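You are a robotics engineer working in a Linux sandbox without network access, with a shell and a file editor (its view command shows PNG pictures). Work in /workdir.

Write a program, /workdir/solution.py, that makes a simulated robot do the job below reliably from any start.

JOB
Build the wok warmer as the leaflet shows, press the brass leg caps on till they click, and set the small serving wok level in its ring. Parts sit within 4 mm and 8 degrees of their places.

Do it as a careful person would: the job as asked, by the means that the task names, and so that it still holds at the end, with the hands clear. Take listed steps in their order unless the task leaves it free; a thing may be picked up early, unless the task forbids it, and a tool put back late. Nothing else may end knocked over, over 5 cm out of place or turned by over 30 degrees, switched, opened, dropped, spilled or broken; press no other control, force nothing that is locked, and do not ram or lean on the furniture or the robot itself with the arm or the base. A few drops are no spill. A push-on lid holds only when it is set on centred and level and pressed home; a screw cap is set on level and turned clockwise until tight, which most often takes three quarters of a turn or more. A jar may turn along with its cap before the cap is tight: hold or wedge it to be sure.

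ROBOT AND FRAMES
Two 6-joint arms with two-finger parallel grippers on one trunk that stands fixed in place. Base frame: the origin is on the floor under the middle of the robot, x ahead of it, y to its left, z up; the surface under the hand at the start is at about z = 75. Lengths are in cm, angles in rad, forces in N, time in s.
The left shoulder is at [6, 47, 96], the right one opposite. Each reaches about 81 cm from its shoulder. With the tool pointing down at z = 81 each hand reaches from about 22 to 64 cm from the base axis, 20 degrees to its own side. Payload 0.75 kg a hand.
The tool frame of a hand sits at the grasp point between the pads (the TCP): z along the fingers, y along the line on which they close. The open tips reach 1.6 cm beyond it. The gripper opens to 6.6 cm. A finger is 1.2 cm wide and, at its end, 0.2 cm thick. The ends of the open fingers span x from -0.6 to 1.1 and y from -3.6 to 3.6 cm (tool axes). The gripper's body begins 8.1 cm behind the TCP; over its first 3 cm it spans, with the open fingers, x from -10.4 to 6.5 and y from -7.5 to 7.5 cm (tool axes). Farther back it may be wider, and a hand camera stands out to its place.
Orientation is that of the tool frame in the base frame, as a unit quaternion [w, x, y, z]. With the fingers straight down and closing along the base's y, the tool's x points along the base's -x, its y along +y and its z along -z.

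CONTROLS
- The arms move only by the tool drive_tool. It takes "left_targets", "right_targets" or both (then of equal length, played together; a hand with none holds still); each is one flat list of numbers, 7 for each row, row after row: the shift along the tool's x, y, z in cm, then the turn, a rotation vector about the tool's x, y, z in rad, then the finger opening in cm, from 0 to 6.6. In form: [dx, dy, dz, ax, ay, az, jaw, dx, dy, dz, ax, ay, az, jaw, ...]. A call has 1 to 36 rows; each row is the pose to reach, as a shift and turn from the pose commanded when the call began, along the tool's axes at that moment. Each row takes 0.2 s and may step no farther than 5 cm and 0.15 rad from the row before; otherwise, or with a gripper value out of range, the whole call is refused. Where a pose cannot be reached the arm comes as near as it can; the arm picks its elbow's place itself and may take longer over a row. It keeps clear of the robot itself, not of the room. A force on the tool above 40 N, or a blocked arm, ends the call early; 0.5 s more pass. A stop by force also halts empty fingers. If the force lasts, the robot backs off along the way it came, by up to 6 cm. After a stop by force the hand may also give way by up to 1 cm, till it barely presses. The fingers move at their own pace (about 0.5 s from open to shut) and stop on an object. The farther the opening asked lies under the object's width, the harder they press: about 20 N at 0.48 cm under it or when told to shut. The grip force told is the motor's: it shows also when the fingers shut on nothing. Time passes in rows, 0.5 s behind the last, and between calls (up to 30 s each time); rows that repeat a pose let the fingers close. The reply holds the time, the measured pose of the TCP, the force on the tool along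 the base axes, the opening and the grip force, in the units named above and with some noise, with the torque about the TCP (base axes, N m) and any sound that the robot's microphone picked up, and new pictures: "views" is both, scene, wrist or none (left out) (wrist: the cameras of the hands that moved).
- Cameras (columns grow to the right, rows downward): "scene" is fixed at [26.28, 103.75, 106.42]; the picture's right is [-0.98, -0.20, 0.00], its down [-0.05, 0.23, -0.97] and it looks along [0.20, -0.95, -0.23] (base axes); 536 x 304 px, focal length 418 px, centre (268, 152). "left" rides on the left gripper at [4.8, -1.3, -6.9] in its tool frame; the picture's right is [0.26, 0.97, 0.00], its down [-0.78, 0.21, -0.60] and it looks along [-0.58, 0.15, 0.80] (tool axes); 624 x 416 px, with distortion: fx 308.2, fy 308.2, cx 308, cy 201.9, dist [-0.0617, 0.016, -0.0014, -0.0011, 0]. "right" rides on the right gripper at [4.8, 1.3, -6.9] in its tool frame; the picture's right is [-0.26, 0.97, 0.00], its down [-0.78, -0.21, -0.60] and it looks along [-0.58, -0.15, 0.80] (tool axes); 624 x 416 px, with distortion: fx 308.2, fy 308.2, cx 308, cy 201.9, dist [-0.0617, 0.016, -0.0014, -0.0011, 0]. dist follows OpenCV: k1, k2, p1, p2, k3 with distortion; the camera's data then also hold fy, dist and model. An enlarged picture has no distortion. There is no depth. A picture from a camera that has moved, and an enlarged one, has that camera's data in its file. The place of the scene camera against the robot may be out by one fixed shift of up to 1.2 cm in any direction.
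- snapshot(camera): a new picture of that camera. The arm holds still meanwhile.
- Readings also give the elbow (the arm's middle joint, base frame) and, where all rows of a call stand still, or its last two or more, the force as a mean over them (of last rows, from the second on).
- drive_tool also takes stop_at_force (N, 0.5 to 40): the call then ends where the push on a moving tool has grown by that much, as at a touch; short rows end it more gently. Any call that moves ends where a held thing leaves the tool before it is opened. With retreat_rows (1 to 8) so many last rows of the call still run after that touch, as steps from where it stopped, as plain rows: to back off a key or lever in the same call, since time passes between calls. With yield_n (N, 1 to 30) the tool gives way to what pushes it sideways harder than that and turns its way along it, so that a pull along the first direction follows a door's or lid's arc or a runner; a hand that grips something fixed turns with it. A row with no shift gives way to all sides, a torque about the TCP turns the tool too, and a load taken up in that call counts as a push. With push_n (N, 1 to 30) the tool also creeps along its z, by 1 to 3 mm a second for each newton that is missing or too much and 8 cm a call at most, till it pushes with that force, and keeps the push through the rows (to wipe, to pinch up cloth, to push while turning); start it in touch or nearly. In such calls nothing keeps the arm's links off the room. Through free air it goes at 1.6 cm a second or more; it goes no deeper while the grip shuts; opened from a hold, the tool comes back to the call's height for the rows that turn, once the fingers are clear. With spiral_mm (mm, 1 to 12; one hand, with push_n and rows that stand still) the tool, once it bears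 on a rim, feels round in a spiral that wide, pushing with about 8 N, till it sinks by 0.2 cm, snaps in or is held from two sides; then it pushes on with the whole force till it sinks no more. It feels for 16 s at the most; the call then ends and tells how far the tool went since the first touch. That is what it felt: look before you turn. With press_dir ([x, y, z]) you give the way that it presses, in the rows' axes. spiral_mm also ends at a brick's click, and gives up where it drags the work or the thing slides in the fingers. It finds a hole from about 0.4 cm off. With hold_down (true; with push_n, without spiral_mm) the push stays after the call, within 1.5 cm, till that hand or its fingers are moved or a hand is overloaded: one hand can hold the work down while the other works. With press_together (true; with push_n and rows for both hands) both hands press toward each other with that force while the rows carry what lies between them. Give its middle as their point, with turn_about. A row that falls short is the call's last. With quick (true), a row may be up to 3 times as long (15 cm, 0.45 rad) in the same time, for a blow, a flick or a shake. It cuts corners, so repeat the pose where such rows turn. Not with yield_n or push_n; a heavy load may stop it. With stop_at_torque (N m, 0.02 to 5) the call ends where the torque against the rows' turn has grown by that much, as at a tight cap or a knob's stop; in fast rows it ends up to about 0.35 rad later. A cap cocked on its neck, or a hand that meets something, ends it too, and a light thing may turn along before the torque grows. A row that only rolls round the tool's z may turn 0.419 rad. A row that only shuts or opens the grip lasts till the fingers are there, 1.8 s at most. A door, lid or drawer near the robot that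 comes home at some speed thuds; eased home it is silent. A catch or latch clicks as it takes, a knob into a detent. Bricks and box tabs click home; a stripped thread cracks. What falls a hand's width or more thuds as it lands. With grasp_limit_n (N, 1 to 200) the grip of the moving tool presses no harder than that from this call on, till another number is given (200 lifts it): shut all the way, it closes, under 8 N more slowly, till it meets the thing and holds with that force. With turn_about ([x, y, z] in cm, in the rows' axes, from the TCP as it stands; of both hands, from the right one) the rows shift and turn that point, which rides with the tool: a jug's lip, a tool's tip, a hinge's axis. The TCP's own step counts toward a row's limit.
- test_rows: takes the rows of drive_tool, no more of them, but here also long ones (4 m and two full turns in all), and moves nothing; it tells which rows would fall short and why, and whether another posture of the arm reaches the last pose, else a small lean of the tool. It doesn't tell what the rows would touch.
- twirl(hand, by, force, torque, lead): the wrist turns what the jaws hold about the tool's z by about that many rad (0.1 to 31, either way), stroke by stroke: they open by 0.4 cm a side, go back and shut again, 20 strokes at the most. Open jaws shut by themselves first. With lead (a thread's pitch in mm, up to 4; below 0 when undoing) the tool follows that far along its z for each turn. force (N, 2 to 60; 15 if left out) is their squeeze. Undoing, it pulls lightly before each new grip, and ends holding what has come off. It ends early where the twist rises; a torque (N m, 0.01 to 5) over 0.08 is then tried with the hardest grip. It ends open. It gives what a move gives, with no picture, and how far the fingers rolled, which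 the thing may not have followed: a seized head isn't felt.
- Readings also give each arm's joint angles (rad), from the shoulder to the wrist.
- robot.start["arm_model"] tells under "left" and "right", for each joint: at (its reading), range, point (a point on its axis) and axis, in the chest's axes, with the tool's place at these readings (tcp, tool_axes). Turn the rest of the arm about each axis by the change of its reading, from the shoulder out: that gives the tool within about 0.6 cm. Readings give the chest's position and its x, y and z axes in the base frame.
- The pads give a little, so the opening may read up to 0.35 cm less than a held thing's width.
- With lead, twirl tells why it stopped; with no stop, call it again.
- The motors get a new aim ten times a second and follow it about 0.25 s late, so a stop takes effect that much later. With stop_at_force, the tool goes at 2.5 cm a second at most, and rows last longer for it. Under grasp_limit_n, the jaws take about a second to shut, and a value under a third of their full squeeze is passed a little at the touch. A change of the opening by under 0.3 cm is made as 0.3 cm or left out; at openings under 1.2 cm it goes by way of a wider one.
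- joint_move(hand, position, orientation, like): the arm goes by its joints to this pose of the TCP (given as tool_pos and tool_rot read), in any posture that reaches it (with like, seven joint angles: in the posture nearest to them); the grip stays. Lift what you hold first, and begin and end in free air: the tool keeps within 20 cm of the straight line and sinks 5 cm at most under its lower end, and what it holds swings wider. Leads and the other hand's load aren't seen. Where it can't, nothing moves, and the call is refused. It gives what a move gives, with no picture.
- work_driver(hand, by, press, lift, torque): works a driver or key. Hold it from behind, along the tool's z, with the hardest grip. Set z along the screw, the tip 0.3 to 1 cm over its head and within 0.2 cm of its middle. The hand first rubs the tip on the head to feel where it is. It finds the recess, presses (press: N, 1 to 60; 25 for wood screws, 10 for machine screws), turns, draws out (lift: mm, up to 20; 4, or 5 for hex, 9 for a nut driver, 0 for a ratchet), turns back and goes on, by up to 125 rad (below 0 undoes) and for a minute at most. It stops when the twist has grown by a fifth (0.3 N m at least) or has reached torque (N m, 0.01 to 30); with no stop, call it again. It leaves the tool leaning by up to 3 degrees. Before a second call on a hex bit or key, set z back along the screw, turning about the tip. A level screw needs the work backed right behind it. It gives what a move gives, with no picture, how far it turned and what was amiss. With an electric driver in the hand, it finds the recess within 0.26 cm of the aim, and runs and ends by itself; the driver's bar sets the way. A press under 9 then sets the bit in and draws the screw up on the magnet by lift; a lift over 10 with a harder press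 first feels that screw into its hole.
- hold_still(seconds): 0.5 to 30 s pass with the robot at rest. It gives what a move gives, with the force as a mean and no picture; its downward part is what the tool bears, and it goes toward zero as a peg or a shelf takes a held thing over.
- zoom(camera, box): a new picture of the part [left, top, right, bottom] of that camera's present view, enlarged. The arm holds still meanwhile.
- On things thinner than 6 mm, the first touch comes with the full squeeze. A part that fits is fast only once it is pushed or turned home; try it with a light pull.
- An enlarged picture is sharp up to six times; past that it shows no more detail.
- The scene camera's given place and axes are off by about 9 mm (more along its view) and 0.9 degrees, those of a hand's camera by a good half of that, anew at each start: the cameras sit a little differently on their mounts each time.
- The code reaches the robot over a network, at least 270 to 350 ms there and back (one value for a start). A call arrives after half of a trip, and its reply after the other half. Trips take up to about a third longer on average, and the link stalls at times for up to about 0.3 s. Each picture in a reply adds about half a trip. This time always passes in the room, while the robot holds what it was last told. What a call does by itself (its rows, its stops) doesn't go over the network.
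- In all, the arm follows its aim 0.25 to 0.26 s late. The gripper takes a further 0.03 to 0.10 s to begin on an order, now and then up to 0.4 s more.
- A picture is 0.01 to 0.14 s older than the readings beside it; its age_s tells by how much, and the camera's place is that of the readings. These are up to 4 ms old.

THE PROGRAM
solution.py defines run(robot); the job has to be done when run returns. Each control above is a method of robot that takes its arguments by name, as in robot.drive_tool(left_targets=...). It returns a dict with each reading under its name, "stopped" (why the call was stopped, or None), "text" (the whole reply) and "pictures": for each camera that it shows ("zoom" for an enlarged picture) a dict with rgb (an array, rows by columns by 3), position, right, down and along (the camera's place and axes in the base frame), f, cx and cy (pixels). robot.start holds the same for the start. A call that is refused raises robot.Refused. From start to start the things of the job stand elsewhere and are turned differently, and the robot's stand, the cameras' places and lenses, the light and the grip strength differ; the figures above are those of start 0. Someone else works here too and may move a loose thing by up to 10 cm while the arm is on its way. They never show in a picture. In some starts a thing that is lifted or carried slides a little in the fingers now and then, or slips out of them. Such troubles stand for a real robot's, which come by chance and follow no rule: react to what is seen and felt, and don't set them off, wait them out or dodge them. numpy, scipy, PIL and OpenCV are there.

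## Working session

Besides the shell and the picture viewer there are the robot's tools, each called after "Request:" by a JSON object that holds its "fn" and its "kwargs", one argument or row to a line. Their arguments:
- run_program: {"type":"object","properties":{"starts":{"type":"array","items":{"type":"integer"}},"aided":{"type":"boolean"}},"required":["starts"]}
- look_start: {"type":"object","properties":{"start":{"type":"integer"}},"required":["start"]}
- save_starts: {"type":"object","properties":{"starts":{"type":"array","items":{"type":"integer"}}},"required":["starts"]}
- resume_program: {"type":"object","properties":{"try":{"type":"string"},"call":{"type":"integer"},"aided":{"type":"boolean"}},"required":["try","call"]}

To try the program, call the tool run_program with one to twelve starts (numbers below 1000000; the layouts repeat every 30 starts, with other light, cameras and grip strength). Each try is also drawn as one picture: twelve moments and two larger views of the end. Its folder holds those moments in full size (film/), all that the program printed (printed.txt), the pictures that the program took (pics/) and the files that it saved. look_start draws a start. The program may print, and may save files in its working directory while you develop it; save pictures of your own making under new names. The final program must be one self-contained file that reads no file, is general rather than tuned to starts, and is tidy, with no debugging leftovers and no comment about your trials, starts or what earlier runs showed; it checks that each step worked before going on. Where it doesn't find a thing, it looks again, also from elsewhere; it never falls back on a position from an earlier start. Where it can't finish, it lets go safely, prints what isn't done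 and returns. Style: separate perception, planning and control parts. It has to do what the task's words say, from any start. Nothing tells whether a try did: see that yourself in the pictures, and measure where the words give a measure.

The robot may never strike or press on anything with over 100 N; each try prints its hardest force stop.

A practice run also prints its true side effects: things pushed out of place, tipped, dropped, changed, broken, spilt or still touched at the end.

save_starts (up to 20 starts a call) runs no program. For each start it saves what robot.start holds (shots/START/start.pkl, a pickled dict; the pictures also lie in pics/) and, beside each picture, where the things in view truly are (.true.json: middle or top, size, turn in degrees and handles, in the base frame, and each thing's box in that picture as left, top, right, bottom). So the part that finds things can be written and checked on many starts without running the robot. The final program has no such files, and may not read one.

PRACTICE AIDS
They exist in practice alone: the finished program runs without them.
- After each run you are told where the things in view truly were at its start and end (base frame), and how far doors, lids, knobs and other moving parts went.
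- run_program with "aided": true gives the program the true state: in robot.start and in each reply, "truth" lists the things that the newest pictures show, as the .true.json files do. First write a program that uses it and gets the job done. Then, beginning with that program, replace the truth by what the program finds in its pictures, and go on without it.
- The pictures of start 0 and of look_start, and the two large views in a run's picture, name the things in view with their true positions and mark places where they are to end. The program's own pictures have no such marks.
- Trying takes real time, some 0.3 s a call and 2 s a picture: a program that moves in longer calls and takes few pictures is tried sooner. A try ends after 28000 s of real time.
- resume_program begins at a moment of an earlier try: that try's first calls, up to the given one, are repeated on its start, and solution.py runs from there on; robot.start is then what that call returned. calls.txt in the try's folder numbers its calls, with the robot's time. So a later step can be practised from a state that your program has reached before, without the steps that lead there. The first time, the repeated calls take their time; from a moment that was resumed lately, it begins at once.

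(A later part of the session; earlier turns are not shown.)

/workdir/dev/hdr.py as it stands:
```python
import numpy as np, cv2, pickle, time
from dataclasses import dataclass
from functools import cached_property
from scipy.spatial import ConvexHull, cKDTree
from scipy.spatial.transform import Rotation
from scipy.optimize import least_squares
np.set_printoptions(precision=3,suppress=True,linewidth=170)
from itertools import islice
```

```bash
cd /workdir; cat src/80_worker.py src/90_job.py; cat dev/t3.py; cat dev/mk.py; cat dev/ed.py
```

```text
# ----------------------------------------------------------------------------
# Control: taking parts, setting them in, pressing caps and drawing the base
# ----------------------------------------------------------------------------

@dataclass
class Hold:
    arm: Arm
    thing: Thing
    in_hand: np.ndarray  # the thing's pose in the tool's frame
    origin: Place

    @property
    def point(self):
        return self.in_hand[:3, 3]

    @property
    def cloud(self):
        return apply(self.in_hand, self.thing.shape.cloud)

    @property
    def is_tight(self):
        return fits_grip(self.arm, GRIPS[self.thing.shape].width)

    def follow(self):
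        self.thing.pose = self.arm.pose @ self.in_hand


def fits_grip(arm, width):
    """Whether the fingers stand as they do on something this wide."""
    return max(width - 0.45, 0.08) < arm.opening < width + 0.3


def is_at(thing, place):
    miss = difference(thing.pose, like(place.pose, thing.pose, thing.shape))
    return np.linalg.norm(miss[:2]) < 0.42 and abs(miss[2]) < 0.33 and np.linalg.norm(miss[3:]) < 0.11


class Worker:
    """Carries out the planner's moves, checking each of them."""

    TIPS = np.array([Hand.TIP_X, 0.0, Hand.TIP_Z - 0.5])

    def __init__(self, rig, world, scout, inspector):
        self.rig, self.world, self.scout, self.inspector = rig, world, scout, inspector
        self.hold = None

    def router(self, arm):
        if self.hold and self.hold.arm is arm:
            return Router(arm, self.rig.other(arm), self.world.obstacles(self.hold.thing), self.hold.cloud)
        return Router(arm, self.rig.other(arm), self.world.obstacles())

    def enter(self, arm, T, way, least):
        """Takes the hand to a pose in the clear, at least so far from T along `way`."""
        for last_try in (False, True):
            router = self.router(arm)
            spare = min(balls_gap(arm_balls(arm.chain, arm.chain.joints(pose(d * way) @ T)), router.other) for d in (0, least))
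            path = router.route(router.doorway(T, way, least)) if spare > 3 or last_try else None
            if path:
                return arm.move(path)
            if last_try:
                raise Trouble(f"the {arm.side} arm finds no way")
            self.scout.park(self.rig.other(arm))

    def leave(self, arm, way, least):
        arm.slide(self.router(arm).doorway(arm.pose, way, least))

    def face(self, arm, T, opening):
        """Brings the open hand to just behind the pose T."""
        arm.jaw = opening
        self.enter(arm, T, -T[:3, 2], Options.BACK)
        arm.slide(T @ shift(z=-Options.BACK))

    def clasp(self, arm, T, width):
        """Goes on to the pose T and shuts the hand on something this wide."""
        arm.slide(T @ shift(z=-2.4))
        arm.settle(T @ shift(z=-1.7), self.TIPS)
        arm.creep(T @ shift(z=-0.8), self.TIPS)
        arm.creep(T, self.TIPS, free=False)
        if np.linalg.norm(apply(arm.pose, self.TIPS) - apply(T, self.TIPS)) > 0.4:
            self.leave(arm, -T[:3, 2], Options.BACK)
            raise Trouble("a finger has met something")
        opening = arm.jaw
        arm.grip(0)
        if not fits_grip(arm, width):
            self.let_go(arm, opening)
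            raise Trouble("the fingers have shut on the wrong thing")

    def let_go(self, arm, opening):
        arm.relax()
        arm.grip(opening)
        self.hold = None
        self.leave(arm, -arm.pose[:3, 2], Options.BACK)

    def draw(self, drag):
        """Slides the base over the table by one of its sockets."""
        arm, base = drag.arm, self.world.base
        grip = inverse(base.pose) @ drag.start
        self.scout.park(self.rig.other(arm))
        self.face(arm, drag.start, SOCKET_GRIPS.opening)
        fit = self.world.fit_base(self.rig.look(arm), base.pose, freedom(0.3, 0.01))
        if fit.support < 0.38:
            raise Lost(base)
        self.clasp(arm, fit.pose @ grip, SOCKET_GRIPS.width)
        origin, force, gone = arm.pose, 9.0, 0.0
        while gone < drag.length - 0.8 and force < 30 and arm.opening > 1.5:
            spin = turn_z(yaw_of(arm.pose) - yaw_of(origin))
            ahead = pose(origin[:3, 3] + (gone + 0.5) * drag.way, (spin @ origin)[:3, :3])
            if arm.push(ahead, force * drag.way):
                break
            step = (arm.pose[:3, 3] - origin[:3, 3]) @ drag.way - gone
            gone, force = gone + step, force + (2 if step < 0.7 else -1.5 if step > 1.5 else 0)
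        self.world.place_base(pose((arm.pose - origin)[:3, 3] * (1, 1, 0)) @ base.pose)
        base.lost = True
        self.let_go(arm, SOCKET_GRIPS.opening)

    def take(self, move):
        arm, thing, grips = move.arm, move.thing, GRIPS[move.thing.shape]
        self.face(arm, move.start, grips.opening)
        believed = thing.pose
        self.inspector.inspect(arm, thing)
        start = like(thing.pose, believed, thing.shape) @ inverse(believed) @ move.start
        self.clasp(arm, start, grips.width)
        self.hold = Hold(arm, thing, inverse(start) @ thing.pose, Place(thing.pose, 1.2 * (thing.shape in (LEG, PLATE))))
        arm.slide(raised(arm.pose, 1.6), pace=0.15)
        self.leave(arm, UP, 1.5)

    def measure(self, place, looseness):
        """Finds out how the part sits in the hand, and where the base is."""
        hold = self.hold
        hold.follow()
        if not hold.is_tight:
            raise Trouble(f"the {hold.thing.shape.name} has slipped")
        if place.base:
            twists = freedom((0.25, 0.15, 0.25), (0.03, 0.08, 0.03), hold.arm.pose,
                             pivot=apply(hold.arm.pose, self.TIPS), origin=hold.thing.pose[:3, 3])
            self.inspector.gauge(hold.arm, hold.thing, looseness * twists)
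            hold.in_hand = inverse(hold.arm.pose) @ hold.thing.pose

    def tool_at(self, place):
        """The tool pose that has the held part at its place."""
        hold = self.hold
        T = like(place.pose, hold.thing.pose, hold.thing.shape) @ inverse(hold.in_hand)
        if hold.arm.chain.slack(T) < -0.03 or self.world.obstacles(hold.thing).hand(T, hold.arm.opening) < -0.1:
            raise Trouble(f"the {hold.thing.shape.name} sits badly in the hand")
        return T

    def seat(self, place):
        """Lowers the part into its place; tells whether the hand got down."""
        arm, point, end = self.hold.arm, self.hold.point, self.tool_at(place)
        arm.settle(raised(end, place.mouth + 0.35), point, tolerance=0.08)
        arm.creep(raised(end, -0.1), point, free=False)
        for force in (3, 7):
            if (apply(arm.pose, point) - apply(end, point))[2] > 0.1:
                arm.push(end, -force * UP)
        return (apply(arm.pose, point) - apply(end, point))[2] < 0.3

    def press(self):
        """Presses the held cap down until it clicks; tells whether it did."""
        arm, clicks, T = self.hold.arm, self.rig.clicks, self.hold.arm.pose
        for force in range(10, 35, 4):
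            if arm.push(T, -force * UP) or self.rig.clicks > clicks:
                break
        arm.relax()
        return self.rig.clicks > clicks

    def deliver(self, place, end):
        """Sets the held part down at its place, for which the hand is planned to be at `end`."""
        hold = self.hold
        arm, thing = hold.arm, hold.thing
        self.enter(arm, end, UP, place.mouth + 2.5)
        hold.follow()
        if place.base:
            self.inspector.watch(self.rig.other(arm), thing, like(place.pose, thing.pose, thing.shape), end)
        self.measure(place, 1.0)
        for _ in range(3):
            end = self.tool_at(place)
            arm.slide(pose((0, 0, max(arm.pose[2, 3] - end[2, 3], place.mouth + 1.5))) @ end)
            arm.slide(raised(end, place.mouth + 1.0))
            self.measure(place, 0.4)
            self.seat(place)
            if thing.shape is CAP and place.base:
                self.press()
            self.measure(place, 0.4)
            if not place.base or is_at(thing, place):
                grips = GRIPS[thing.shape]
                return self.let_go(arm, min(grips.width + Planner.RELEASE, grips.opening))
            arm.relax()
            arm.slide(raised(arm.pose, place.mouth + 1.5), pace=0.15)
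            self.measure(place, 0.6)
        raise Trouble(f"the {thing.shape.name} does not go in")

    def check(self, move):
        """Makes sure that the part has stayed in its place without the hand."""
        thing = move.thing
        fit = self.inspector.gauge(move.arm, thing, freedom(0.15, 0.03))
        if fit.support < 0.3:
            raise Lost(thing)
        if not is_at(thing, move.place):
            raise Trouble(f"the {thing.shape.name} has not stayed in its place")
        thing.pose, thing.mounted = like(move.place.pose, thing.pose, thing.shape), True

    def get_rid(self):
        """Empties the hand: the part goes back to where it came from, unless it has slipped out."""
        hold = self.hold
        hold.follow()
        hold.arm.relax()
        self.leave(hold.arm, UP, 3.0)
        if hold.is_tight:
            self.deliver(hold.origin, like(hold.origin.pose, hold.origin.pose, hold.thing.shape) @ inverse(hold.in_hand))
        else:
            self.hold, hold.thing.lost = None, True
# ----------------------------------------------------------------------------
# The job
# ----------------------------------------------------------------------------

class Unfinished(Exception):
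    """A step has failed time after time."""


class Job:
    TRIES = 10

    def __init__(self, robot):
        self.rig, self.world = Rig(robot), World()
        self.scout = Scout(self.rig, self.world)
        self.inspector = Inspector(self.rig, self.world, self.scout)
        self.planner = Planner(self.rig, self.world)
        self.worker = Worker(self.rig, self.world, self.scout, self.inspector)
        self.setbacks = 0

    def persist(self, step, *arguments):
        """Repeats a step until it has gone through, each time setting right first what the last try has left."""
        for self.setbacks in range(self.TRIES):
            try:
                self.set_right()
                return step(*arguments)
            except (Trouble, self.rig.robot.Refused) as trouble:
                reason = self.note(trouble)
        raise Unfinished(reason)

    def note(self, trouble):
        return str(trouble)

    def set_right(self):
        """Empties the hands and finds what is lost."""
        world = self.world
        if self.worker.hold:
            self.worker.get_rid()
        if world.base and world.base.lost:
            self.calibrate(self.inspector.nearest_arm(world.base.centre), 0)
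        for thing in [thing for thing in world.things if thing.lost]:
            world.things.remove(thing)
            self.inspector.find(thing.shape, thing.centre, len(world.all_of(thing.shape)) + 1)

    def calibrate(self, arm, count):
        self.scout.park(self.rig.other(arm))
        self.scout.calibrate(arm, count)

    def survey(self):
        self.scout.park(self.rig.left)
        self.world.forget_parts()
        views, centre = self.scout.survey(), self.world.boards[0].centre
        if not self.inspector.confirm(CAP, views, centre, PARTS_BOARD.half + 11, 4):
            self.inspector.find(CAP, centre, 4)

    def bring_base_near(self):
        for _ in range(4):
            drag = self.planner.drag(self.setbacks)
            if drag is None or self.setbacks > 3:
                return
            self.worker.draw(drag)
            self.scout.seek_base(drag.arm)

    def get_ready(self):
        left, right = self.rig.arms
        for arm, count in ((left, 8), (right, 7), (left, 0)):
            self.persist(self.calibrate, arm, count)
        self.persist(self.survey)
        self.persist(self.bring_base_near)
        for arm, count in ((left, 0), (right, 4)):
            self.persist(self.calibrate, arm, count)

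    def next_move(self, shape, place):
        if not self.world.loose(shape):
            self.inspector.find(shape, self.world.boards[shape in (RING, WOK)].centre, len(self.world.all_of(shape)) + 1)
        for thing in self.world.loose(shape):
            if not thing.studied and tilt_of(thing.pose) > 0.1 and not self.inspector.study(thing):
                raise Lost(thing)
        moves = [self.planner.transfer(thing, place, self.setbacks) for thing in self.world.loose(shape)]
        if not any(moves):
            raise Trouble(f"no hand can bring a {shape.name} to its place")
        return min(filter(None, moves), key=lambda move: move.cost)

    def mount(self, shape, place):
        for _ in range(3):
            move = self.next_move(shape, place)
            self.worker.take(move)
            self.worker.deliver(move.place, move.end)
            if move.place is place:
                return self.worker.check(move)
        raise Trouble(f"the {shape.name} gets no nearer to its place")

    def build(self):
        for shape in DESIGN:
            for place in self.planner.places(shape):
                if self.planner.is_vacant(place, shape):
                    self.persist(self.mount, shape, place)

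    def finish(self):
        for arm in self.rig.arms:
            self.scout.park(arm)


def run(robot):
    job = Job(robot)
    job.get_ready()
    job.build()
    job.finish()
_trace(Calibration,'add',lambda r,s,c,q,f:'%s surprise %.1f sup %.2f seen %.2f base %s'%(c.side,r,f.support,f.seen,_p(s.base_pose())))
_trace(Rig,'look'); _trace(Rig,'enlarge')
def _world(w): return dict(things=[(_NAMES[id(t.shape)],t.pose,t.mounted) for t in w.things],boards=[b.pose for b in w.boards],clutter=w.clutter,front=w.front,back=w.back,right=w.right,left=w.left)
def _d(a,b): d=difference(a,b); return np.r_[d[:3],np.degrees(d[3:])]
_CTX=dict(fits=None,place=None)
_fit_shape=fit_shape
def fit_shape(shape,views,guess,twists,solids=()):
    f=_fit_shape(shape,views,guess,twists,solids)
    if _CTX['fits'] is not None: _CTX['fits'].append((shape,views,guess,twists,f))
    return f
def _fits(owner,name):
    f0=getattr(owner,name)
    def g(s,*a,**k):
        _CTX['fits']=[]; th=[x for x in a if isinstance(x,Thing)][0]
        try: return f0(s,*a,**k)
        finally:
            F=_CTX['fits']; _CTX['fits']=None
            if name=='study': F=sorted(F,key=lambda x:-x[4].support-0.2*np.log(x[4].count))[:1]
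            _log(name,world=_world(s.world),index=s.world.things.index(th),fits=[dict(views=v,guess=g_,twists=tw,pose=f.pose,support=f.support) for sh,v,g_,tw,f in F])
            extra='off place %s'%_d(th.pose,like(_CTX['place'].pose,th.pose,th.shape)) if name=='gauge' and _CTX['place'] else _p(th.pose)
            _say(' ',name,*['%.2f'%f.support for *_,f in F],'moved',F and _d(th.pose if len(F)!=1 or name!='gauge' else F[0][4].pose,F[-1][2]),extra,*(['tie',_d(F[1][4].pose,F[0][4].pose)[:3]] if len(F)==4 else []))
    setattr(owner,name,g)
for _n in('inspect','study','gauge'): _fits(Inspector,_n)
def _before(owner,name,show):
    f0=getattr(owner,name)
    def g(*a,**k): show(*a,**k); return f0(*a,**k)
    setattr(owner,name,g)
def _take(s,m): _log('take',world=_world(s.world),move=m); _say('TAKE',m.thing.shape.name,m.arm.side,_p(m.thing.pose),'pitch %.0f/%.0f cost %.1f'%(180-np.degrees(tilt_of(m.start)),180-np.degrees(tilt_of(m.end)),m.cost),'to',_p(m.place.pose))
_before(Worker,'take',_take)
_before(Worker,'deliver',lambda s,p,e:_CTX.update(place=p))
_before(Worker,'draw',lambda s,d:_say('DRAW',d.arm.side,d.way,d.length))
_before(Inspector,'find',lambda s,sh,n,c:_say('FIND',sh.name,n,c))
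_before(Job,'note',lambda s,t:_say('TROUBLE',t,'|',*['%s:%d'%(f.name,f.lineno) for f in traceback.extract_tb(t.__traceback__) if f.name!='g'][-4:]))
_trace(Worker,'clasp',lambda r,s,a,T,w:'width %.2f off %s'%(a.opening,_d(a.pose,T)),keep=False)
_trace(Worker,'seat',lambda r,s,p:'%s hand off %s force %s'%(r,apply(s.hold.arm.pose,s.hold.point)-p.pose[:3,3],s.hold.arm.force),keep=False)
_trace(Worker,'press',lambda r,s:r,keep=False)
_trace(Job,'survey',lambda r,s:(_log('world',**_world(s.world)),len(s.world.things))[1],keep=False)
def _save(job,name):
    c=job.scout.calibration
    pickle.dump(dict(world=_world(job.world),studied=[t.studied for t in job.world.things],cal=(c.state,c.prior,c.covariance,[(s[0].side,*s[1:]) for s in c.sightings]),
        arms=[(a.aim,a.way,a.jaw,a.chain.given_mount,a.chain.shoulder) for a in job.rig.arms],relief=job.scout.relief,start=_plain({k:v for k,v in job.rig.robot.start.items() if k!='truth'})),open(name,'wb'))
def _load(robot,name):
    S=pickle.load(open(name,'rb'));now=robot.start;robot.start=S['start'];job=Job(robot);w=job.world;W=S['world'];G=globals()
    w.things=[Thing(G[n],T,m,st) for (n,T,m),st in zip(W['things'],S['studied'])];w.base=w.things[0];w.boards=[Thing(b,T) for b,T in zip((PARTS_BOARD,WOK_BOARD),W['boards'])]
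    for k in('clutter','front','back','right','left'): setattr(w,k,W[k])
    w.unknown_top=TABLE;c=job.scout.calibration;c.state,c.prior,c.covariance=S['cal'][:3];c.sightings=[(getattr(job.rig,s[0]).chain,*s[1:]) for s in S['cal'][3]];job.scout.relief=S['relief']
    for k,(a,v) in enumerate(zip(job.rig.arms,S['arms'])): a.aim,a.way,a.jaw=v[:3];a.chain.set_errors(c.state[18*k:18*k+18]);a.read(now)
    return job
def _mark(s,shape,place):
    if not s.worker.hold: _save(s,'state_%d.pkl'%_STATE['n']); _say('STATE',shape.name)
_before(Job,'mount',_mark)
_RESUME=None
def run(robot):
    robot=_Recorder(robot); note='done'
    job=_load(robot,_RESUME) if _RESUME else Job(robot)
    try:
        if not _RESUME: job.get_ready()
        job.build(); job.finish()
    except Exception: note=traceback.format_exc()[-200:]; _say(traceback.format_exc())
    _log('end',world=_world(job.world))
    print(note,sum(t.mounted for t in job.world.things),'cpu %.0f'%time.process_time())
import sys,glob
parts=[open(f).read().strip('\n') for f in sorted(glob.glob('/workdir/src/*.py'))]
if len(sys.argv)>1: parts+=[open('/workdir/dev/'+f).read() for f in ['tail.py']+sys.argv[1:2]]+sys.argv[2:]
s='\n\n\n'.join(parts).rstrip('\n')+'\n'
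compile(s,'solution.py','exec'); open('/workdir/solution.py','w').write(s); print(len(s.splitlines()),'lines')
def sub(p,*pairs):
    p='/workdir/'+p;s=open(p).read()
    for a,b in zip(pairs[::2],pairs[1::2]):
        assert s.count(a)==1,(p,s.count(a),a)
        s=s.replace(a,b)
    open(p,'w').write(s)
def between(p,a,b,new):
    p='/workdir/'+p;s=open(p).read();i=s.index(a);j=len(s) if b is None else s.index(b,i)
    open(p,'w').write(s[:i]+new+s[j:])
```

```bash
cd /workdir; cat dev/tail.py; cat dev/lg.sh; cat dev/tr.py; cat dev/gv.py; cat dev/lib.py; ls dev; ls runs | tail -20; df -h /workdir | tail -1
```

```text
# ---- development harness ----
import pickle,time,traceback,sys,os
np.set_printoptions(precision=2,suppress=True,linewidth=190)
cv2.setNumThreads(1)
_LOG=open('log.pkl','wb'); _TXT=open('log.txt','w'); _STATE=dict(n=0,pic=0,t=0.,truth=None)
_NAMES={id(v):k for k,v in list(globals().items()) if isinstance(v,Shape)}
_SOLIDS={id(h):('hand',i) for i,h in enumerate([Hand.FINGER,*Hand.BODY,Hand.CAMERA])}
for _k,_v in list(globals().items()):
    if isinstance(_v,Shape):
        for _i,(_p,_s) in enumerate(_v.solids): _SOLIDS[id(_s)]=(_k,_i)
def _plain(o):
    if isinstance(o,Shape): return {'@':'shape','name':_NAMES.get(id(o))}
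    if isinstance(o,(Hull,Lathe)): return {'@':'solid','key':_SOLIDS.get(id(o))}
    if isinstance(o,View): return {'@':'view','meta':o.meta,'camera':o.camera.copy(),'hands':_plain(o.hands),'margin':o.margin}
    if isinstance(o,Arm): return {'@':'arm','side':o.side}
    if isinstance(o,Kinematics): return {'@':'chain','side':o.side}
    if hasattr(o,'__dataclass_fields__'): return {'@':'data','cls':type(o).__name__,'fields':{k:_plain(getattr(o,k)) for k in o.__dataclass_fields__}}
    if isinstance(o,dict): return {k:_plain(v) for k,v in o.items() if k!='rgb'}
    if isinstance(o,(list,tuple)): return [_plain(v) for v in o]
    if o is None or isinstance(o,(np.ndarray,np.generic,str,int,float,bool)): return o
    return repr(type(o))
def _log(kind,**d): pickle.dump((kind,_STATE['n'],_plain(d)),_LOG); _LOG.flush()
def _say(*a): print('[%d %.0fs]'%(_STATE['n'],_STATE['t']),*a,file=_TXT,flush=True)
_view_init=View.__init__
def _init(self,picture,*a,**k): _view_init(self,picture,*a,**k); self.meta={k:v for k,v in picture.items() if k!='rgb'}
View.__init__=_init
class _Recorder:
    def __init__(s,robot):
        s.robot,s.start,s.Refused=robot,robot.start,robot.Refused
        for c,p in s.start.get('pictures',{}).items(): p['index'],p['name']=-1,c
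        _log('start',reply=s.start)
    def __getattr__(s,name):
        def call(**a):
            try: r=getattr(s.robot,name)(**a)
            except s.Refused as e: _log('refused',name=name,args=a,why=str(e)); _say('REFUSED',name,e); raise
            _STATE['n']+=1; _STATE['t']=r.get('t',_STATE['t'])
            for c,p in r.get('pictures',{}).items(): p['index'],p['name']=_STATE['pic'],c; _STATE['pic']+=1
            if r.get('pictures') and 'truth' in r: _STATE['truth']=r['truth']
            if r.get('stopped') or 'out of reach' in r['text']: _say('STOPPED',r.get('stopped'),r['text'][-200:].replace('\n',' '))
            if r.get('sound'): _say('SOUND',r['sound'])
            _log('call',name=name,args=a,reply=r); return r
        return call
def _trace(owner,name,show=None,keep=True):
    f=getattr(owner,name) if owner else globals()[name]
    def g(*a,**k):
        t=time.process_time(); r=f(*a,**k)
        if keep: _log(name,args=a[1:] if owner else a,kw=k,result=r)
        if show: _say(name,show(r,*a,**k),'cpu %.1f'%(time.process_time()-t))
        return r
    setattr(owner,name,g) if owner else globals().__setitem__(name,g)
def _p(T): return 'xyz %s tilt %.1f yaw %.1f'%(T[:3,3],np.degrees(tilt_of(T)),np.degrees(yaw_of(T)))
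#!/bin/bash
# usage: lg.sh RUN START [grep pattern]
sed 's/ cpu.*//; s/  */ /g; s/\[ /[/g' /workdir/runs/$(printf %03d $((10#$1)))_start$2/log.txt | grep -E "^\[" | grep -E "${3:-.}" | cut -c1-${4:-175}
from lib import *
# prints the true moves of things between pictures
d=rundir(sys.argv[1],sys.argv[2]);last={};pat=sys.argv[3] if len(sys.argv)>3 else ''
for kind,n,e in events(d,'call','start'):
    r=e['reply']
    if not r.get('pictures') or 'truth' not in r: continue
    for t in r['truth']:
        if pat not in t['name']: continue
        L=last.setdefault(t['name'],[]);c=np.array(t['centre'])
        if not any(np.linalg.norm(c-x)<.45 for x in L):
            if kind!='start': print(n,'%.0fs'%r['t'],t['name'],c,t['yaw'],t['tilt'])
            L.append(c)
from lib import *
run,s=sys.argv[1:3];only=list(map(int,sys.argv[3].split(',')));half=float(sys.argv[4]) if len(sys.argv)>4 else 9;size=int(sys.argv[5]) if len(sys.argv)>5 else 480
ims=[];L=[]
for n,w,th,F in gauges(rundir(run,s),only=only):
    loose=[x for t in w.things if not t.mounted for x in t.solids]
    for v in (F[2]['views'] if len(F)>=3 else F[0]['views']):
        ims.append(marked(v,[(w.assembly(),w.base.pose if len(F)>=3 else F[0]['pose'],loose),(th.shape,th.pose,w.solids(th))],th.centre,half,size));L.append(n)
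sheet(ims,2000//size//2*2,labels=L)
import glob,sys,os
exec(open('/workdir/dev/hdr.py').read())
for _f in sorted(glob.glob('/workdir/src/[1-9]*.py')): exec(compile(open(_f).read(),_f,'exec'))
def overlay(view,items,scale=1,crop=None,gamma=.7,solids=()):
    im=(255*(view.rgb/255.)**gamma).astype(np.uint8);o=np.zeros(2)
    if crop is not None:
        P=np.vstack([view.project(apply(T,s.outline(apply(inverse(T),view.eye))[:,:3])) for s,T in items[:1]])
        c=(P.max(0)+P.min(0))/2;h=(P.max(0)-P.min(0)).max()*.6+4;scale=crop/2/h;o=c-h;size=(crop,crop)
    else: size=tuple((view.size*scale).astype(int))
    im=cv2.warpAffine(im,np.array([[scale,0,-o[0]*scale],[0,scale,-o[1]*scale]]),size,flags=cv2.INTER_CUBIC)
    for k,(s,T) in enumerate(items):
        X=apply(T,s.outline(apply(inverse(T),view.eye))[:,:3]);X=X[view.shows(X,solids)]
        for u in (view.project(X)-o)*scale: cv2.circle(im,tuple(np.round(u*8).astype(int)),8,[(255,0,0),(0,255,0),(0,255,255)][k%3],-1,cv2.LINE_AA,3)
    return im
def sheet(ims,cols,name='/workdir/m.png',labels=None):
    h=max(i.shape[0] for i in ims);w=max(i.shape[1] for i in ims);M=np.zeros((-(-len(ims)//cols)*h,cols*w,3),np.uint8)
    for k,i in enumerate(ims):
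        r,c=divmod(k,cols);M[r*h:r*h+i.shape[0],c*w:c*w+i.shape[1]]=i
        if labels: cv2.putText(M,str(labels[k]),(c*w+3,r*h+13),0,.45,(255,255,0),1)
    cv2.imwrite(name,M[...,::-1])
def old_view(e):
    hands=[]
    for side,T in e['tools'].items():
        hands+=moved(e['T']@inverse(e['mount']),Hand.fingers(e['widths'][side])) if side==e['side'] else moved(T,Hand.solids(e['widths'][side]))
    return View(e['pic'],e['T'],hands)
def load(run): return pickle.load(open(glob.glob('/workdir/runs/%s*'%run)[0]+'/log.pkl','rb'))
import json,functools
def rundir(run,start=None): return sorted(glob.glob('/workdir/runs/%03d_start%s'%(int(run),'*' if start is None else start)))[0]
@functools.lru_cache(None)
def _picfiles(d): return [f for f in sorted(glob.glob(d+'/pics/*.png'),key=lambda f:int(os.path.basename(f).split('_')[0])) if not os.path.basename(f).startswith('000_')]
def picture(d,meta):
    f=d+'/pics/000_%s.png'%meta['name'] if meta['index']<0 else _picfiles(d)[meta['index']]
    assert meta['name'] in os.path.basename(f),(f,meta['name'])
    return dict(meta,rgb=np.ascontiguousarray(cv2.imread(f)[...,::-1]))
def restore(d,o):
    if isinstance(o,list): return [restore(d,v) for v in o]
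    if not isinstance(o,dict): return o
    k=o.get('@')
    if k=='shape': return globals().get(o['name'])
    if k=='solid':
        if o['key'] is None: return None
        n,i=o['key']; return [Hand.FINGER,*Hand.BODY,Hand.CAMERA][i] if n=='hand' else globals()[n].solids[i][1]
    if k=='view':
        h=restore(d,o['hands']); v=View(picture(d,o['meta']),o['camera'],h[:2],h[2:],o['margin']); v.meta=o['meta']; return v
    if k=='data': return globals()[o['cls']](**restore(d,o['fields']))
    return {a:restore(d,b) for a,b in o.items()}
def events(d,*kinds):
    out=[]
    with open(d+'/log.pkl','rb') as f:
        while True:
            try: e=pickle.load(f)
            except (EOFError,pickle.UnpicklingError): return out
            if not kinds or e[0] in kinds: out.append(e)
def P(T): return 'xyz %s tilt %.1f yaw %.1f'%(T[:3,3].round(2),np.degrees(tilt_of(T)),np.degrees(yaw_of(T)))
def world_of(W):
    w=World();G=globals();w.things=[Thing(G[n],T,m) for n,T,m in W['things']];w.base=w.things[0]
    w.boards=[Thing(b,T) for b,T in zip((PARTS_BOARD,WOK_BOARD),W['boards'])];w.clutter,w.front,w.back,w.unknown_top=W['clutter'],W['front'],W['back'],TABLE
    w.right,w.left=W.get('right',-65),W.get('left',65)
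    return w
def gauges(d,kind='gauge',only=None):
    for e in events(d,kind):
        if only is None or e[1] in only:
            g=restore(d,e[2]);w=world_of(g['world']);yield e[1],w,w.things[g['index']],g['fits']
def crop(im,view,centre,half,size):
    c=view.project(centre);h=half*view.focal/np.linalg.norm(centre-view.eye);k=size/2/h
    return cv2.warpAffine(im,np.array([[k,0,size/2-c[0]*k],[0,k,size/2-c[1]*k]]),(size,size),flags=cv2.INTER_CUBIC),lambda u:(u-c)*k+size/2
def marked(view,items,centre,half,size,gamma=.7):
    """items: (shape, pose, solids); matched edge points green, others red"""
    im,f=crop((255*(view.rgb/255.)**gamma).astype(np.uint8),view,centre,half,size)
    for k,(s,T,sol) in enumerate(items):
        m=Matches(s,T,freedom(.01,.001),1,view,sol)
        if not len(m.pixels): continue
        c=(m.strengths*np.exp(-.5*(m.offsets/m.tolerance[:,None])**2)).max(1)
        for u,v in zip(f(m.pixels),c): cv2.circle(im,tuple(np.round(u*8).astype(int)),8,((0,255,0),(0,255,255))[k%2] if v>.4 else ((255,0,0),(255,0,255))[k%2],-1,cv2.LINE_AA,3)
    return im
_e.py
_t.py
_u.py
a.txt
a2.py
a3.py
a4.py
a5.py
a6.py
a7.py
a8.py
a9.py
b.txt
c1.py
cal19.py
cal_006_start19.pkl
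cap1.py
cap2.py
carve.npy
carve.py
ctl1.py
data.py
e1.py
e2.py
e3.py
e4.py
e5.py
e6.py
ed.py
exp_base.py
g1.py
g2.py
g3.py
gam.py
gv.py
h1.py
hdr.py
kin0.py
layouts.py
lg.sh
lib.py
mask_left.png
mask_right.png
mk.py
mk.sh
pairs.py
pl1.py
pl2.py
plot.py
q1.py
q2.py
q3.py
q4.py
q5.py
q6.py
q7.py
reach.py
rect8.py
s1.py
shape_cap.pkl
shape_collar.pkl
shape_holder.pkl
shape_leg.pkl
shape_plate.pkl
sheet.py
sv.py
sv_a.txt
sv_b.txt
sw1.py
sw2.py
sw3.py
t1.py
t2.py
t3.py
tail.py
tr.py
tune.py
tune2.py
tune3.py
v1.py
v2.py
v3.py
v4.py
v5.py
v6.py
v7.py
vis0.py
world_0.pkl
world_1.pkl
world_11.pkl
world_18.pkl
world_2.pkl
world_21.pkl
world_25.pkl
world_26.pkl
world_27.pkl
world_28.pkl
world_6.pkl
world_9.pkl
015_start6
015_start9
016_start0
016_start11
016_start18
016_start2
016_start26
016_start27
016_start28
017_start1
017_start11
017_start21
017_start28
018_start21
018_start28
018_start3
018_start4
019_start21
019_start28
019_start3
/dev/vda        252G  2.9G   79G   4% /
```

```bash
cd /workdir; dev/lg.sh 019 3 . 220 | tail -120
```

```text
[350 693s] clasp width 5.63 off [0.01 -0.02 -0. 0.06 0. 0.01]
[359 705s] seat True hand off [0.03 0.02 -0.11] force [-4.2 -2.7 5.3]
[362 710s] TAKE flame collar right xyz [42.18 -21.89 75.79] tilt 0.4 yaw -14.7 pitch 10/10 cost 3.3 to xyz [38.2 5.92 78.83] tilt 0.3 yaw -79.8
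[365 714s] inspect 0.63 moved [0.09 0.01 -0.02 -0.13 0.25 0. ] xyz [42.27 -21.89 75.77] tilt 0.1 yaw -14.7
[371 722s] clasp width 5.60 off [0.16 0.09 -0.01 0.07 -0.43 -0.22]
[378 737s] gauge 0.70 0.69 0.57 0.49 moved [-0.12 -0.21 0.16 -1.4 0.95 -0. ] off place [-0.17 -0.32 3.1 -2.12 1.12 0.02] tie [-0.17 0.11 -0.04]
[382 742s] gauge 0.70 0.67 0.57 0.56 moved [0.05 0.02 0.03 0.28 -0.16 0.01] off place [0.36 -0.11 2.24 0.36 -0.17 0. ] tie [-0.16 0.13 -0.05]
[386 747s] seat True hand off [0.01 0.1 0.05] force [-1.8 -3.8 0.6]
[388 749s] gauge 0.73 0.57 0.56 0.55 moved [0.02 0.04 0.11 1.55 -1.64 -0.01] off place [0.04 0.14 0.14 1.37 -1.94 0.02] tie [-0.17 0.13 -0.01]
[393 757s] gauge 0.73 0.68 0.56 0.56 moved [-0. 0.06 -0.07 -0.56 1.59 0.02] off place [0.04 0.18 0.08 0.84 -0.36 0.01] tie [-0.17 0.14 -0.03]
[393 757s] STATE wind plate
[393 757s] TAKE wind plate right xyz [54.56 -13.85 75.9 ] tilt 0.0 yaw 0.7 pitch 30/30 cost 5.5 to xyz [37.15 11.67 76.04] tilt 0.3 yaw -169.8
[396 763s] inspect 0.66 moved [0.04 0. -0.01 0.16 0.06 0.13] xyz [54.59 -13.84 75.89] tilt 0.2 yaw 0.9
[403 772s] clasp width 0.20 off [-0. 0.07 0. 0.63 0.46 -0.32]
[409 782s] gauge 0.79 0.66 0.42 0.41 moved [-0.04 0.01 0.08 0.9 -0.38 -0.04] off place [-0.2 0.14 5.28 1.91 -1.41 0.52] tie [-0.08 0.06 -0. ]
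[413 788s] gauge 0.74 0.53 0.41 0.42 moved [-0.13 -0.01 -0.14 -0.3 1.21 0.14] off place [-0.47 -0.06 1.42 -1.14 1.68 0.11] tie [-0.09 0.04 0.05]
[418 796s] seat True hand off [-0.11 0.02 0.01] force [0.4 3. 7.9]
[420 798s] gauge 0.70 0.45 0.25 0.38 moved [-0.13 0.14 -0.16 -0.22 0.56 2.52] off place [-0.26 0.16 -0.15 0.32 1.05 2.24] tie [-0.04 0.04 0.03]
[425 806s] gauge 0.73 0.55 0.37 0.33 moved [0.03 -0.12 0.04 0.35 -0.01 -2.12] off place [-0.24 0.05 -0.09 0.55 1.24 0.28] tie [-0.07 0.02 -0. ]
[425 806s] STATE wind plate
[425 806s] TAKE wind plate right xyz [54.65 -20.85 75.9 ] tilt 0.0 yaw 0.7 pitch 30/30 cost 3.3 to xyz [43.9 7.02 75.99] tilt 0.1 yaw 100.1
[428 812s] inspect 0.67 moved [0.05 0.01 0.01 0.2 0.01 0.16] xyz [54.7 -20.84 75.91] tilt 0.2 yaw 0.9
[433 819s] clasp width 0.20 off [0.07 0.06 0.08 0.23 -0.18 0.29]
[439 832s] gauge 0.68 0.54 0.39 0.40 moved [0.02 -0.1 -0.01 -0.18 0.43 -0.17] off place [-0.03 -0.03 3.53 -0.25 -0.59 0. ] tie [-0.14 0.22 -0.05]
[443 837s] gauge 0.68 0.53 0.38 0.39 moved [-0.05 0.01 -0.07 -0.08 -0.3 0.33] off place [-0.38 0.01 1.85 -0.42 0.28 0.41] tie [-0.14 0.28 -0.09]
[448 844s] seat True hand off [0.03 -0.17 0.06] force [-6. -6.3 7.2]
[450 846s] gauge 0.65 0.61 0.39 0.40 moved [-0.05 -0.14 0.1 -0.33 0.42 -0.41] off place [-0.04 -0.25 0.14 -1.04 0.18 -0.1 ] tie [-0.13 0.23 -0.06]
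[455 853s] gauge 0.65 0.51 0.35 0.37 moved [-0.07 0.16 0. -0.62 0.28 0.08] off place [-0.1 -0.14 0.15 -1.61 0.58 -0.07] tie [-0.13 0.27 -0.1 ]
[455 853s] STATE wind plate
[455 853s] TAKE wind plate right xyz [54.74 -27.84 75.9 ] tilt 0.0 yaw 0.7 pitch 10/10 cost 1.2 to xyz [39.27 0.31 75.99] tilt 0.2 yaw 10.2
[458 860s] inspect 0.61 moved [-0.01 0.01 -0.01 0.57 -0.18 -0.25] xyz [54.73 -27.83 75.89] tilt 0.6 yaw 0.5
[465 869s] clasp width 0.20 off [0.02 -0.02 -0.03 0.03 -0.57 0.18]
[471 879s] gauge 0.59 0.72 0.41 0.41 moved [0.11 0.11 0.34 0.25 0.4 0.63] off place [0.23 0.11 3.54 -1.19 -0.17 0.69] tie [-0.02 -0.01 0.1 ]
[475 884s] gauge 0.56 0.63 0.43 0.44 moved [-0.02 -0.01 -0.08 -0.13 0.3 -0.26] off place [0.03 0.07 2.33 0.31 -0.04 -0.4 ] tie [-0.06 0.04 0.06]
[479 890s] seat True hand off [0.06 0. 0.24] force [3.3 4.3 13.9]
[481 893s] gauge 0.57 0.61 0.43 0.38 moved [-0.03 0. 0.03 -0.42 0.43 -0.06] off place [0.06 0.01 0.27 0.18 0.9 -0.43] tie [-0.06 0.06 0.04]
[486 900s] gauge 0.57 0.68 0.37 0.31 moved [-0.05 -0. -0.01 -0.45 -0.11 -0.05] off place [0.02 0. 0.25 -0.16 0.83 -0.48] tie [-0.06 0.03 0.07]
[486 900s] STATE leg
[486 900s] TAKE leg right xyz [63.53 -11.73 75.9 ] tilt 0.0 yaw 0.7 pitch 40/40 cost 2.4 to xyz [42.62 12.39 76.05] tilt 0.3 yaw -79.8
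[489 906s] inspect 0.61 moved [-0.11 0.01 0.16 -0.04 -0.13 -0. ] xyz [63.42 -11.72 76.06] tilt 0.1 yaw 0.7
[496 915s] clasp width 1.28 off [0.06 -0.07 -0.05 -0.19 -0.17 -0.33]
[503 936s] gauge 0.64 0.00 0.68 0.68 moved [0.09 0.18 -0.04 1.26 -0.34 0.04] off place [0.19 0.01 3.79 0.84 -1.41 0. ] tie [0. 0. 0.]
[507 941s] gauge 0.64 0.54 0.58 0.62 moved [-0.1 -0.12 -0.26 0.06 0.38 0.01] off place [-0.22 0. 1.86 -0.15 0.41 -0. ] tie [-0.05 -0.05 0.08]
[512 947s] seat True hand off [0.02 0.09 0.06] force [3.9 7.7 7.5]
[514 950s] gauge 0.62 0.48 0.58 0.57 moved [-0.07 -0.14 0. -1.14 0.43 -0.02] off place [0. -0.01 0.01 -1.27 0.32 0. ] tie [-0.1 -0.06 0.09]
[519 957s] gauge 0.61 0.54 0.62 0.62 moved [0.08 0.04 0.11 2.03 -0.66 0.01] off place [0.08 0.05 0.1 0.81 -0.27 0.01] tie [-0.09 -0.08 0.11]
[519 957s] STATE leg
[519 957s] TAKE leg right xyz [63.76 -29.73 75.9 ] tilt 0.0 yaw 0.7 pitch 20/20 cost 1.5 to xyz [31.72 10.25 76.08] tilt 0.2 yaw -79.5
[522 964s] inspect 0.67 moved [-0.02 -0. 0.15 0. -0.08 -0. ] xyz [63.74 -29.73 76.05] tilt 0.1 yaw 0.7
[529 974s] clasp width 1.30 off [-0.01 0.08 -0.02 0.66 -0.08 0.02]
[535 986s] gauge 0.60 0.66 0.66 0.66 moved [0.03 -0.1 -0. -0.39 -0.49 -0.01] off place [0.01 -0.47 3.37 -1.27 -1.73 0.01] tie [-0.07 -0.02 0.04]
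[539 990s] gauge 0.58 0.62 0.67 0.68 moved [-0. 0.02 -0.15 -0.3 0.12 0. ] off place [-0.21 0.11 2.11 -0.47 -0.07 -0. ] tie [-0.06 -0.01 -0.07]
[545 999s] seat True hand off [0.02 -0.11 0.1 ] force [3.2 7.6 12.8]
[547 1001s] gauge 0.58 0.59 0.54 0.55 moved [-0.07 0.03 0.02 0.46 0.47 -0.01] off place [-0.07 -0.08 0.12 0.06 0.37 0. ] tie [-0.06 -0.03 -0.02]
[552 1009s] gauge 0.58 0.64 0.58 0.54 moved [-0.07 0.07 -0.01 -0.43 0.01 0. ] off place [-0.07 -0.02 0.09 -0.24 0.52 -0. ] tie [-0.14 -0.03 0.01]
[552 1009s] STATE leg
[552 1009s] TAKE leg right xyz [63.68 -23.73 75.9 ] tilt 0.0 yaw 0.7 pitch 20/20 cost 1.3 to xyz [44.58 1.53 76.03] tilt 0.4 yaw -79.8
[555 1017s] inspect 0.71 moved [0.01 0.01 0.06 0.02 0.1 0. ] xyz [63.69 -23.72 75.96] tilt 0.1 yaw 0.7
[562 1026s] clasp width 1.30 off [0.14 0.05 0.11 0.69 -0.08 -0. ]
[568 1037s] gauge 0.57 0.67 0.69 0.70 moved [-0.06 -0.16 -0.17 -0.54 0.07 -0. ] off place [0.07 -0.28 3.65 -1.76 -1.02 0. ] tie [-0.06 -0.06 -0.13]
[572 1042s] gauge 0.53 0.67 0.68 0.68 moved [-0.03 0.01 -0.09 0.13 0.06 -0.01] off place [-0.05 0.19 2.17 0.4 -0.28 -0. ] tie [-0.03 -0.08 -0.1 ]
[574 1045s] seat True hand off [-0.04 -0.06 0.09] force [1.7 -0.2 5.3]
[576 1047s] gauge 0.52 0.60 0.61 0.60 moved [-0.03 0.01 -0.05 -0.25 0.43 0. ] off place [-0.08 -0.04 0.07 -0.69 0.06 0. ] tie [-0.05 -0.12 -0.12]
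[581 1055s] gauge 0.50 0.64 0.60 0.61 moved [0.03 0.08 -0.03 -0.22 0.18 -0. ] off place [-0.04 0.01 0.06 -0.96 0.28 0.01] tie [-0.09 -0.1 -0.13]
[581 1055s] STATE leg
[581 1055s] TAKE leg right xyz [63.61 -17.73 75.9 ] tilt 0.0 yaw 0.7 pitch 20/20 cost 1.6 to xyz [33.78 -0.41 75.92] tilt 0.5 yaw -79.8
[584 1061s] inspect 0.76 moved [-0.01 0.03 0.02 0.02 0.07 -0. ] xyz [63.6 -17.69 75.92] tilt 0.1 yaw 0.7
[591 1070s] clasp width 1.30 off [0.04 0.09 0.02 -0.03 -0.23 0.41]
[597 1081s] gauge 0.51 0.58 0.70 0.49 moved [0.01 0.02 0.12 1.85 -0.29 0.02] off place [0.16 0.1 4.05 1.61 -1.26 -0.01] tie [0.01 -0.1 -0. ]
[601 1086s] gauge 0.53 0.55 0.58 0.58 moved [0.03 -0.05 -0.09 0.14 -0.15 0.01] off place [-0.19 -0.16 2.18 -0.34 0.31 0. ] tie [0.03 -0.08 0.04]
[605 1092s] seat True hand off [0.04 -0.08 0.15] force [0.3 3.5 14.7]
[607 1094s] gauge 0.47 0.60 0.51 0.51 moved [-0.07 -0.14 0.03 -0.68 0.42 -0.02] off place [-0.03 -0.2 0.18 -0.92 0.31 0. ] tie [0.02 -0.17 -0. ]
[612 1102s] gauge 0.46 0.58 0.53 0.55 moved [0.07 -0.03 0.22 0.67 -0.8 0. ] off place [0.03 -0.27 0.44 -0.26 -0.63 -0.01] tie [0.01 -0.09 -0.02]
[612 1102s] TROUBLE the leg has not stayed in its place | persist:2230 mount:2294 check:2191
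[612 1102s] STATE leg
[612 1102s] TAKE leg right xyz [33.86 -0.69 76.38] tilt 0.5 yaw 55.5 pitch 1/0 cost 1.6 to xyz [33.83 -0.42 75.94] tilt 0.5 yaw -79.9
[616 1115s] inspect 0.72 moved [-0.07 0.23 -0.02 0.05 -0.21 -0.01] xyz [33.79 -0.46 76.36] tilt 0.8 yaw 55.5
[622 1123s] clasp width 1.30 off [-0.01 0. -0.07 0.3 0.46 -0.07]
[628 1138s] gauge 0.45 0.61 0.66 0.61 moved [0.06 0.02 -0.09 -0.42 0.12 0.01] off place [0.07 0.13 4. 0.7 0.73 0. ] tie [-0.08 0.03 0.02]
[632 1143s] gauge 0.47 0.58 0.66 0.66 moved [0.03 -0. -0.09 0.39 -0.36 -0. ] off place [0.34 0.15 2.41 0.76 -0.66 0.01] tie [-0.07 0.04 0.08]
[638 1151s] seat True hand off [-0.05 0.09 0.16] force [-2.2 -5.4 12.7]
[640 1153s] gauge 0.49 0.56 0.64 0.63 moved [-0.17 -0.08 0.05 -0.72 1.12 0.02] off place [-0.23 -0.01 0.27 -0.48 1.46 -0.01] tie [-0.05 0.19 0.09]
[645 1161s] gauge 0.49 0.53 0.52 0.52 moved [-0.01 0.01 -0.08 0.27 -0.41 -0. ] off place [-0.22 -0. 0.2 -0.11 1.21 -0.01] tie [-0.07 0.18 0.09]
[645 1161s] STATE wok ring
[645 1161s] TAKE wok ring left xyz [37.54 33.5 77.15] tilt 0.3 yaw 2.3 pitch 0/0 cost 1.4 to xyz [38.15 6.02 83.8 ] tilt 0.3 yaw -79.8
[649 1172s] inspect 0.70 moved [-0.01 0.02 0.02 0.16 0.02 0.37] xyz [37.53 33.52 77.17] tilt 0.4 yaw 2.7
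[654 1179s] clasp width 3.65 off [-0.1 -0.01 -0.06 0.28 0.15 -0.27]
[661 1197s] gauge 0.44 0.88 0.50 0.50 moved [-0.04 0.13 0.08 -0.82 0.44 -0.55] off place [-0.4 0.36 3.78 -0.28 -0.18 -1.38] tie [-0.06 -0.04 0.19]
[665 1202s] gauge 0.42 0.81 0.51 0.51 moved [-0.04 0.04 -0.06 -0.08 0.13 -0.11] off place [-0.07 -0.05 2.54 0. 0.16 -0.44] tie [-0.06 0.01 0.16]
[669 1209s] seat True hand off [-0.18 -0.01 -0.4 ] force [0. -1.6 4.9]
[671 1211s] gauge 0.48 0.46 0.16 0.25 moved [-0.04 0.32 0.64 0.01 -2.43 2.73] off place [-0.23 0.27 0.2 0.48 -2.07 1.84] tie [0.04 0.09 0.18]
[676 1218s] gauge 0.44 0.35 0.19 0.23 moved [-0.08 -0.08 -0.07 -0.21 0.37 1.03] off place [-0.3 0.29 0.19 0.12 -1.87 3.26] tie [-0.01 0.02 0.13]
[676 1218s] TROUBLE the wok ring is not where it was | persist:2230 mount:2294 check:2189
[676 1218s] FIND wok ring [37.9 6.25 84.3 ] 1
[723 1313s] TROUBLE a wok ring is nowhere to be seen | persist:2229 set_right:2247 find:1949
[723 1313s] STATE wok ring
[723 1313s] FIND wok ring [47.56 33.89 76.05] 1
[763 1426s] TROUBLE a wok ring is nowhere to be seen | persist:2230 mount:2290 next_move:2279 find:1949
[763 1426s] STATE wok ring
[763 1426s] FIND wok ring [47.56 33.89 76.05] 1
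[803 1532s] TROUBLE a wok ring is nowhere to be seen | persist:2230 mount:2290 next_move:2279 find:1949
[803 1532s] STATE wok ring
[803 1532s] FIND wok ring [47.56 33.89 76.05] 1
[843 1640s] TROUBLE a wok ring is nowhere to be seen | persist:2230 mount:2290 next_move:2279 find:1949
[843 1640s] STATE wok ring
[843 1640s] FIND wok ring [47.56 33.89 76.05] 1
[883 1746s] TROUBLE a wok ring is nowhere to be seen | persist:2230 mount:2290 next_move:2279 find:1949
[883 1746s] STATE wok ring
[883 1746s] FIND wok ring [47.56 33.89 76.05] 1
[923 1852s] TROUBLE a wok ring is nowhere to be seen | persist:2230 mount:2290 next_move:2279 find:1949
[923 1852s] STATE wok ring
[923 1852s] FIND wok ring [47.56 33.89 76.05] 1
[963 1957s] TROUBLE a wok ring is nowhere to be seen | persist:2230 mount:2290 next_move:2279 find:1949
[963 1957s] STATE wok ring
[963 1957s] FIND wok ring [47.56 33.89 76.05] 1
[1003 2061s] TROUBLE a wok ring is nowhere to be seen | persist:2230 mount:2290 next_move:2279 find:1949
[1003 2061s] STATE wok ring
[1003 2061s] FIND wok ring [47.56 33.89 76.05] 1
[1043 2166s] TROUBLE a wok ring is nowhere to be seen | persist:2230 mount:2290 next_move:2279 find:1949
[1043 2166s] Traceback (most recent call last):
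```

```bash
cd /workdir/dev; python gv.py 19 3 665,671 12 500 && echo ok
```

```text
ok
```

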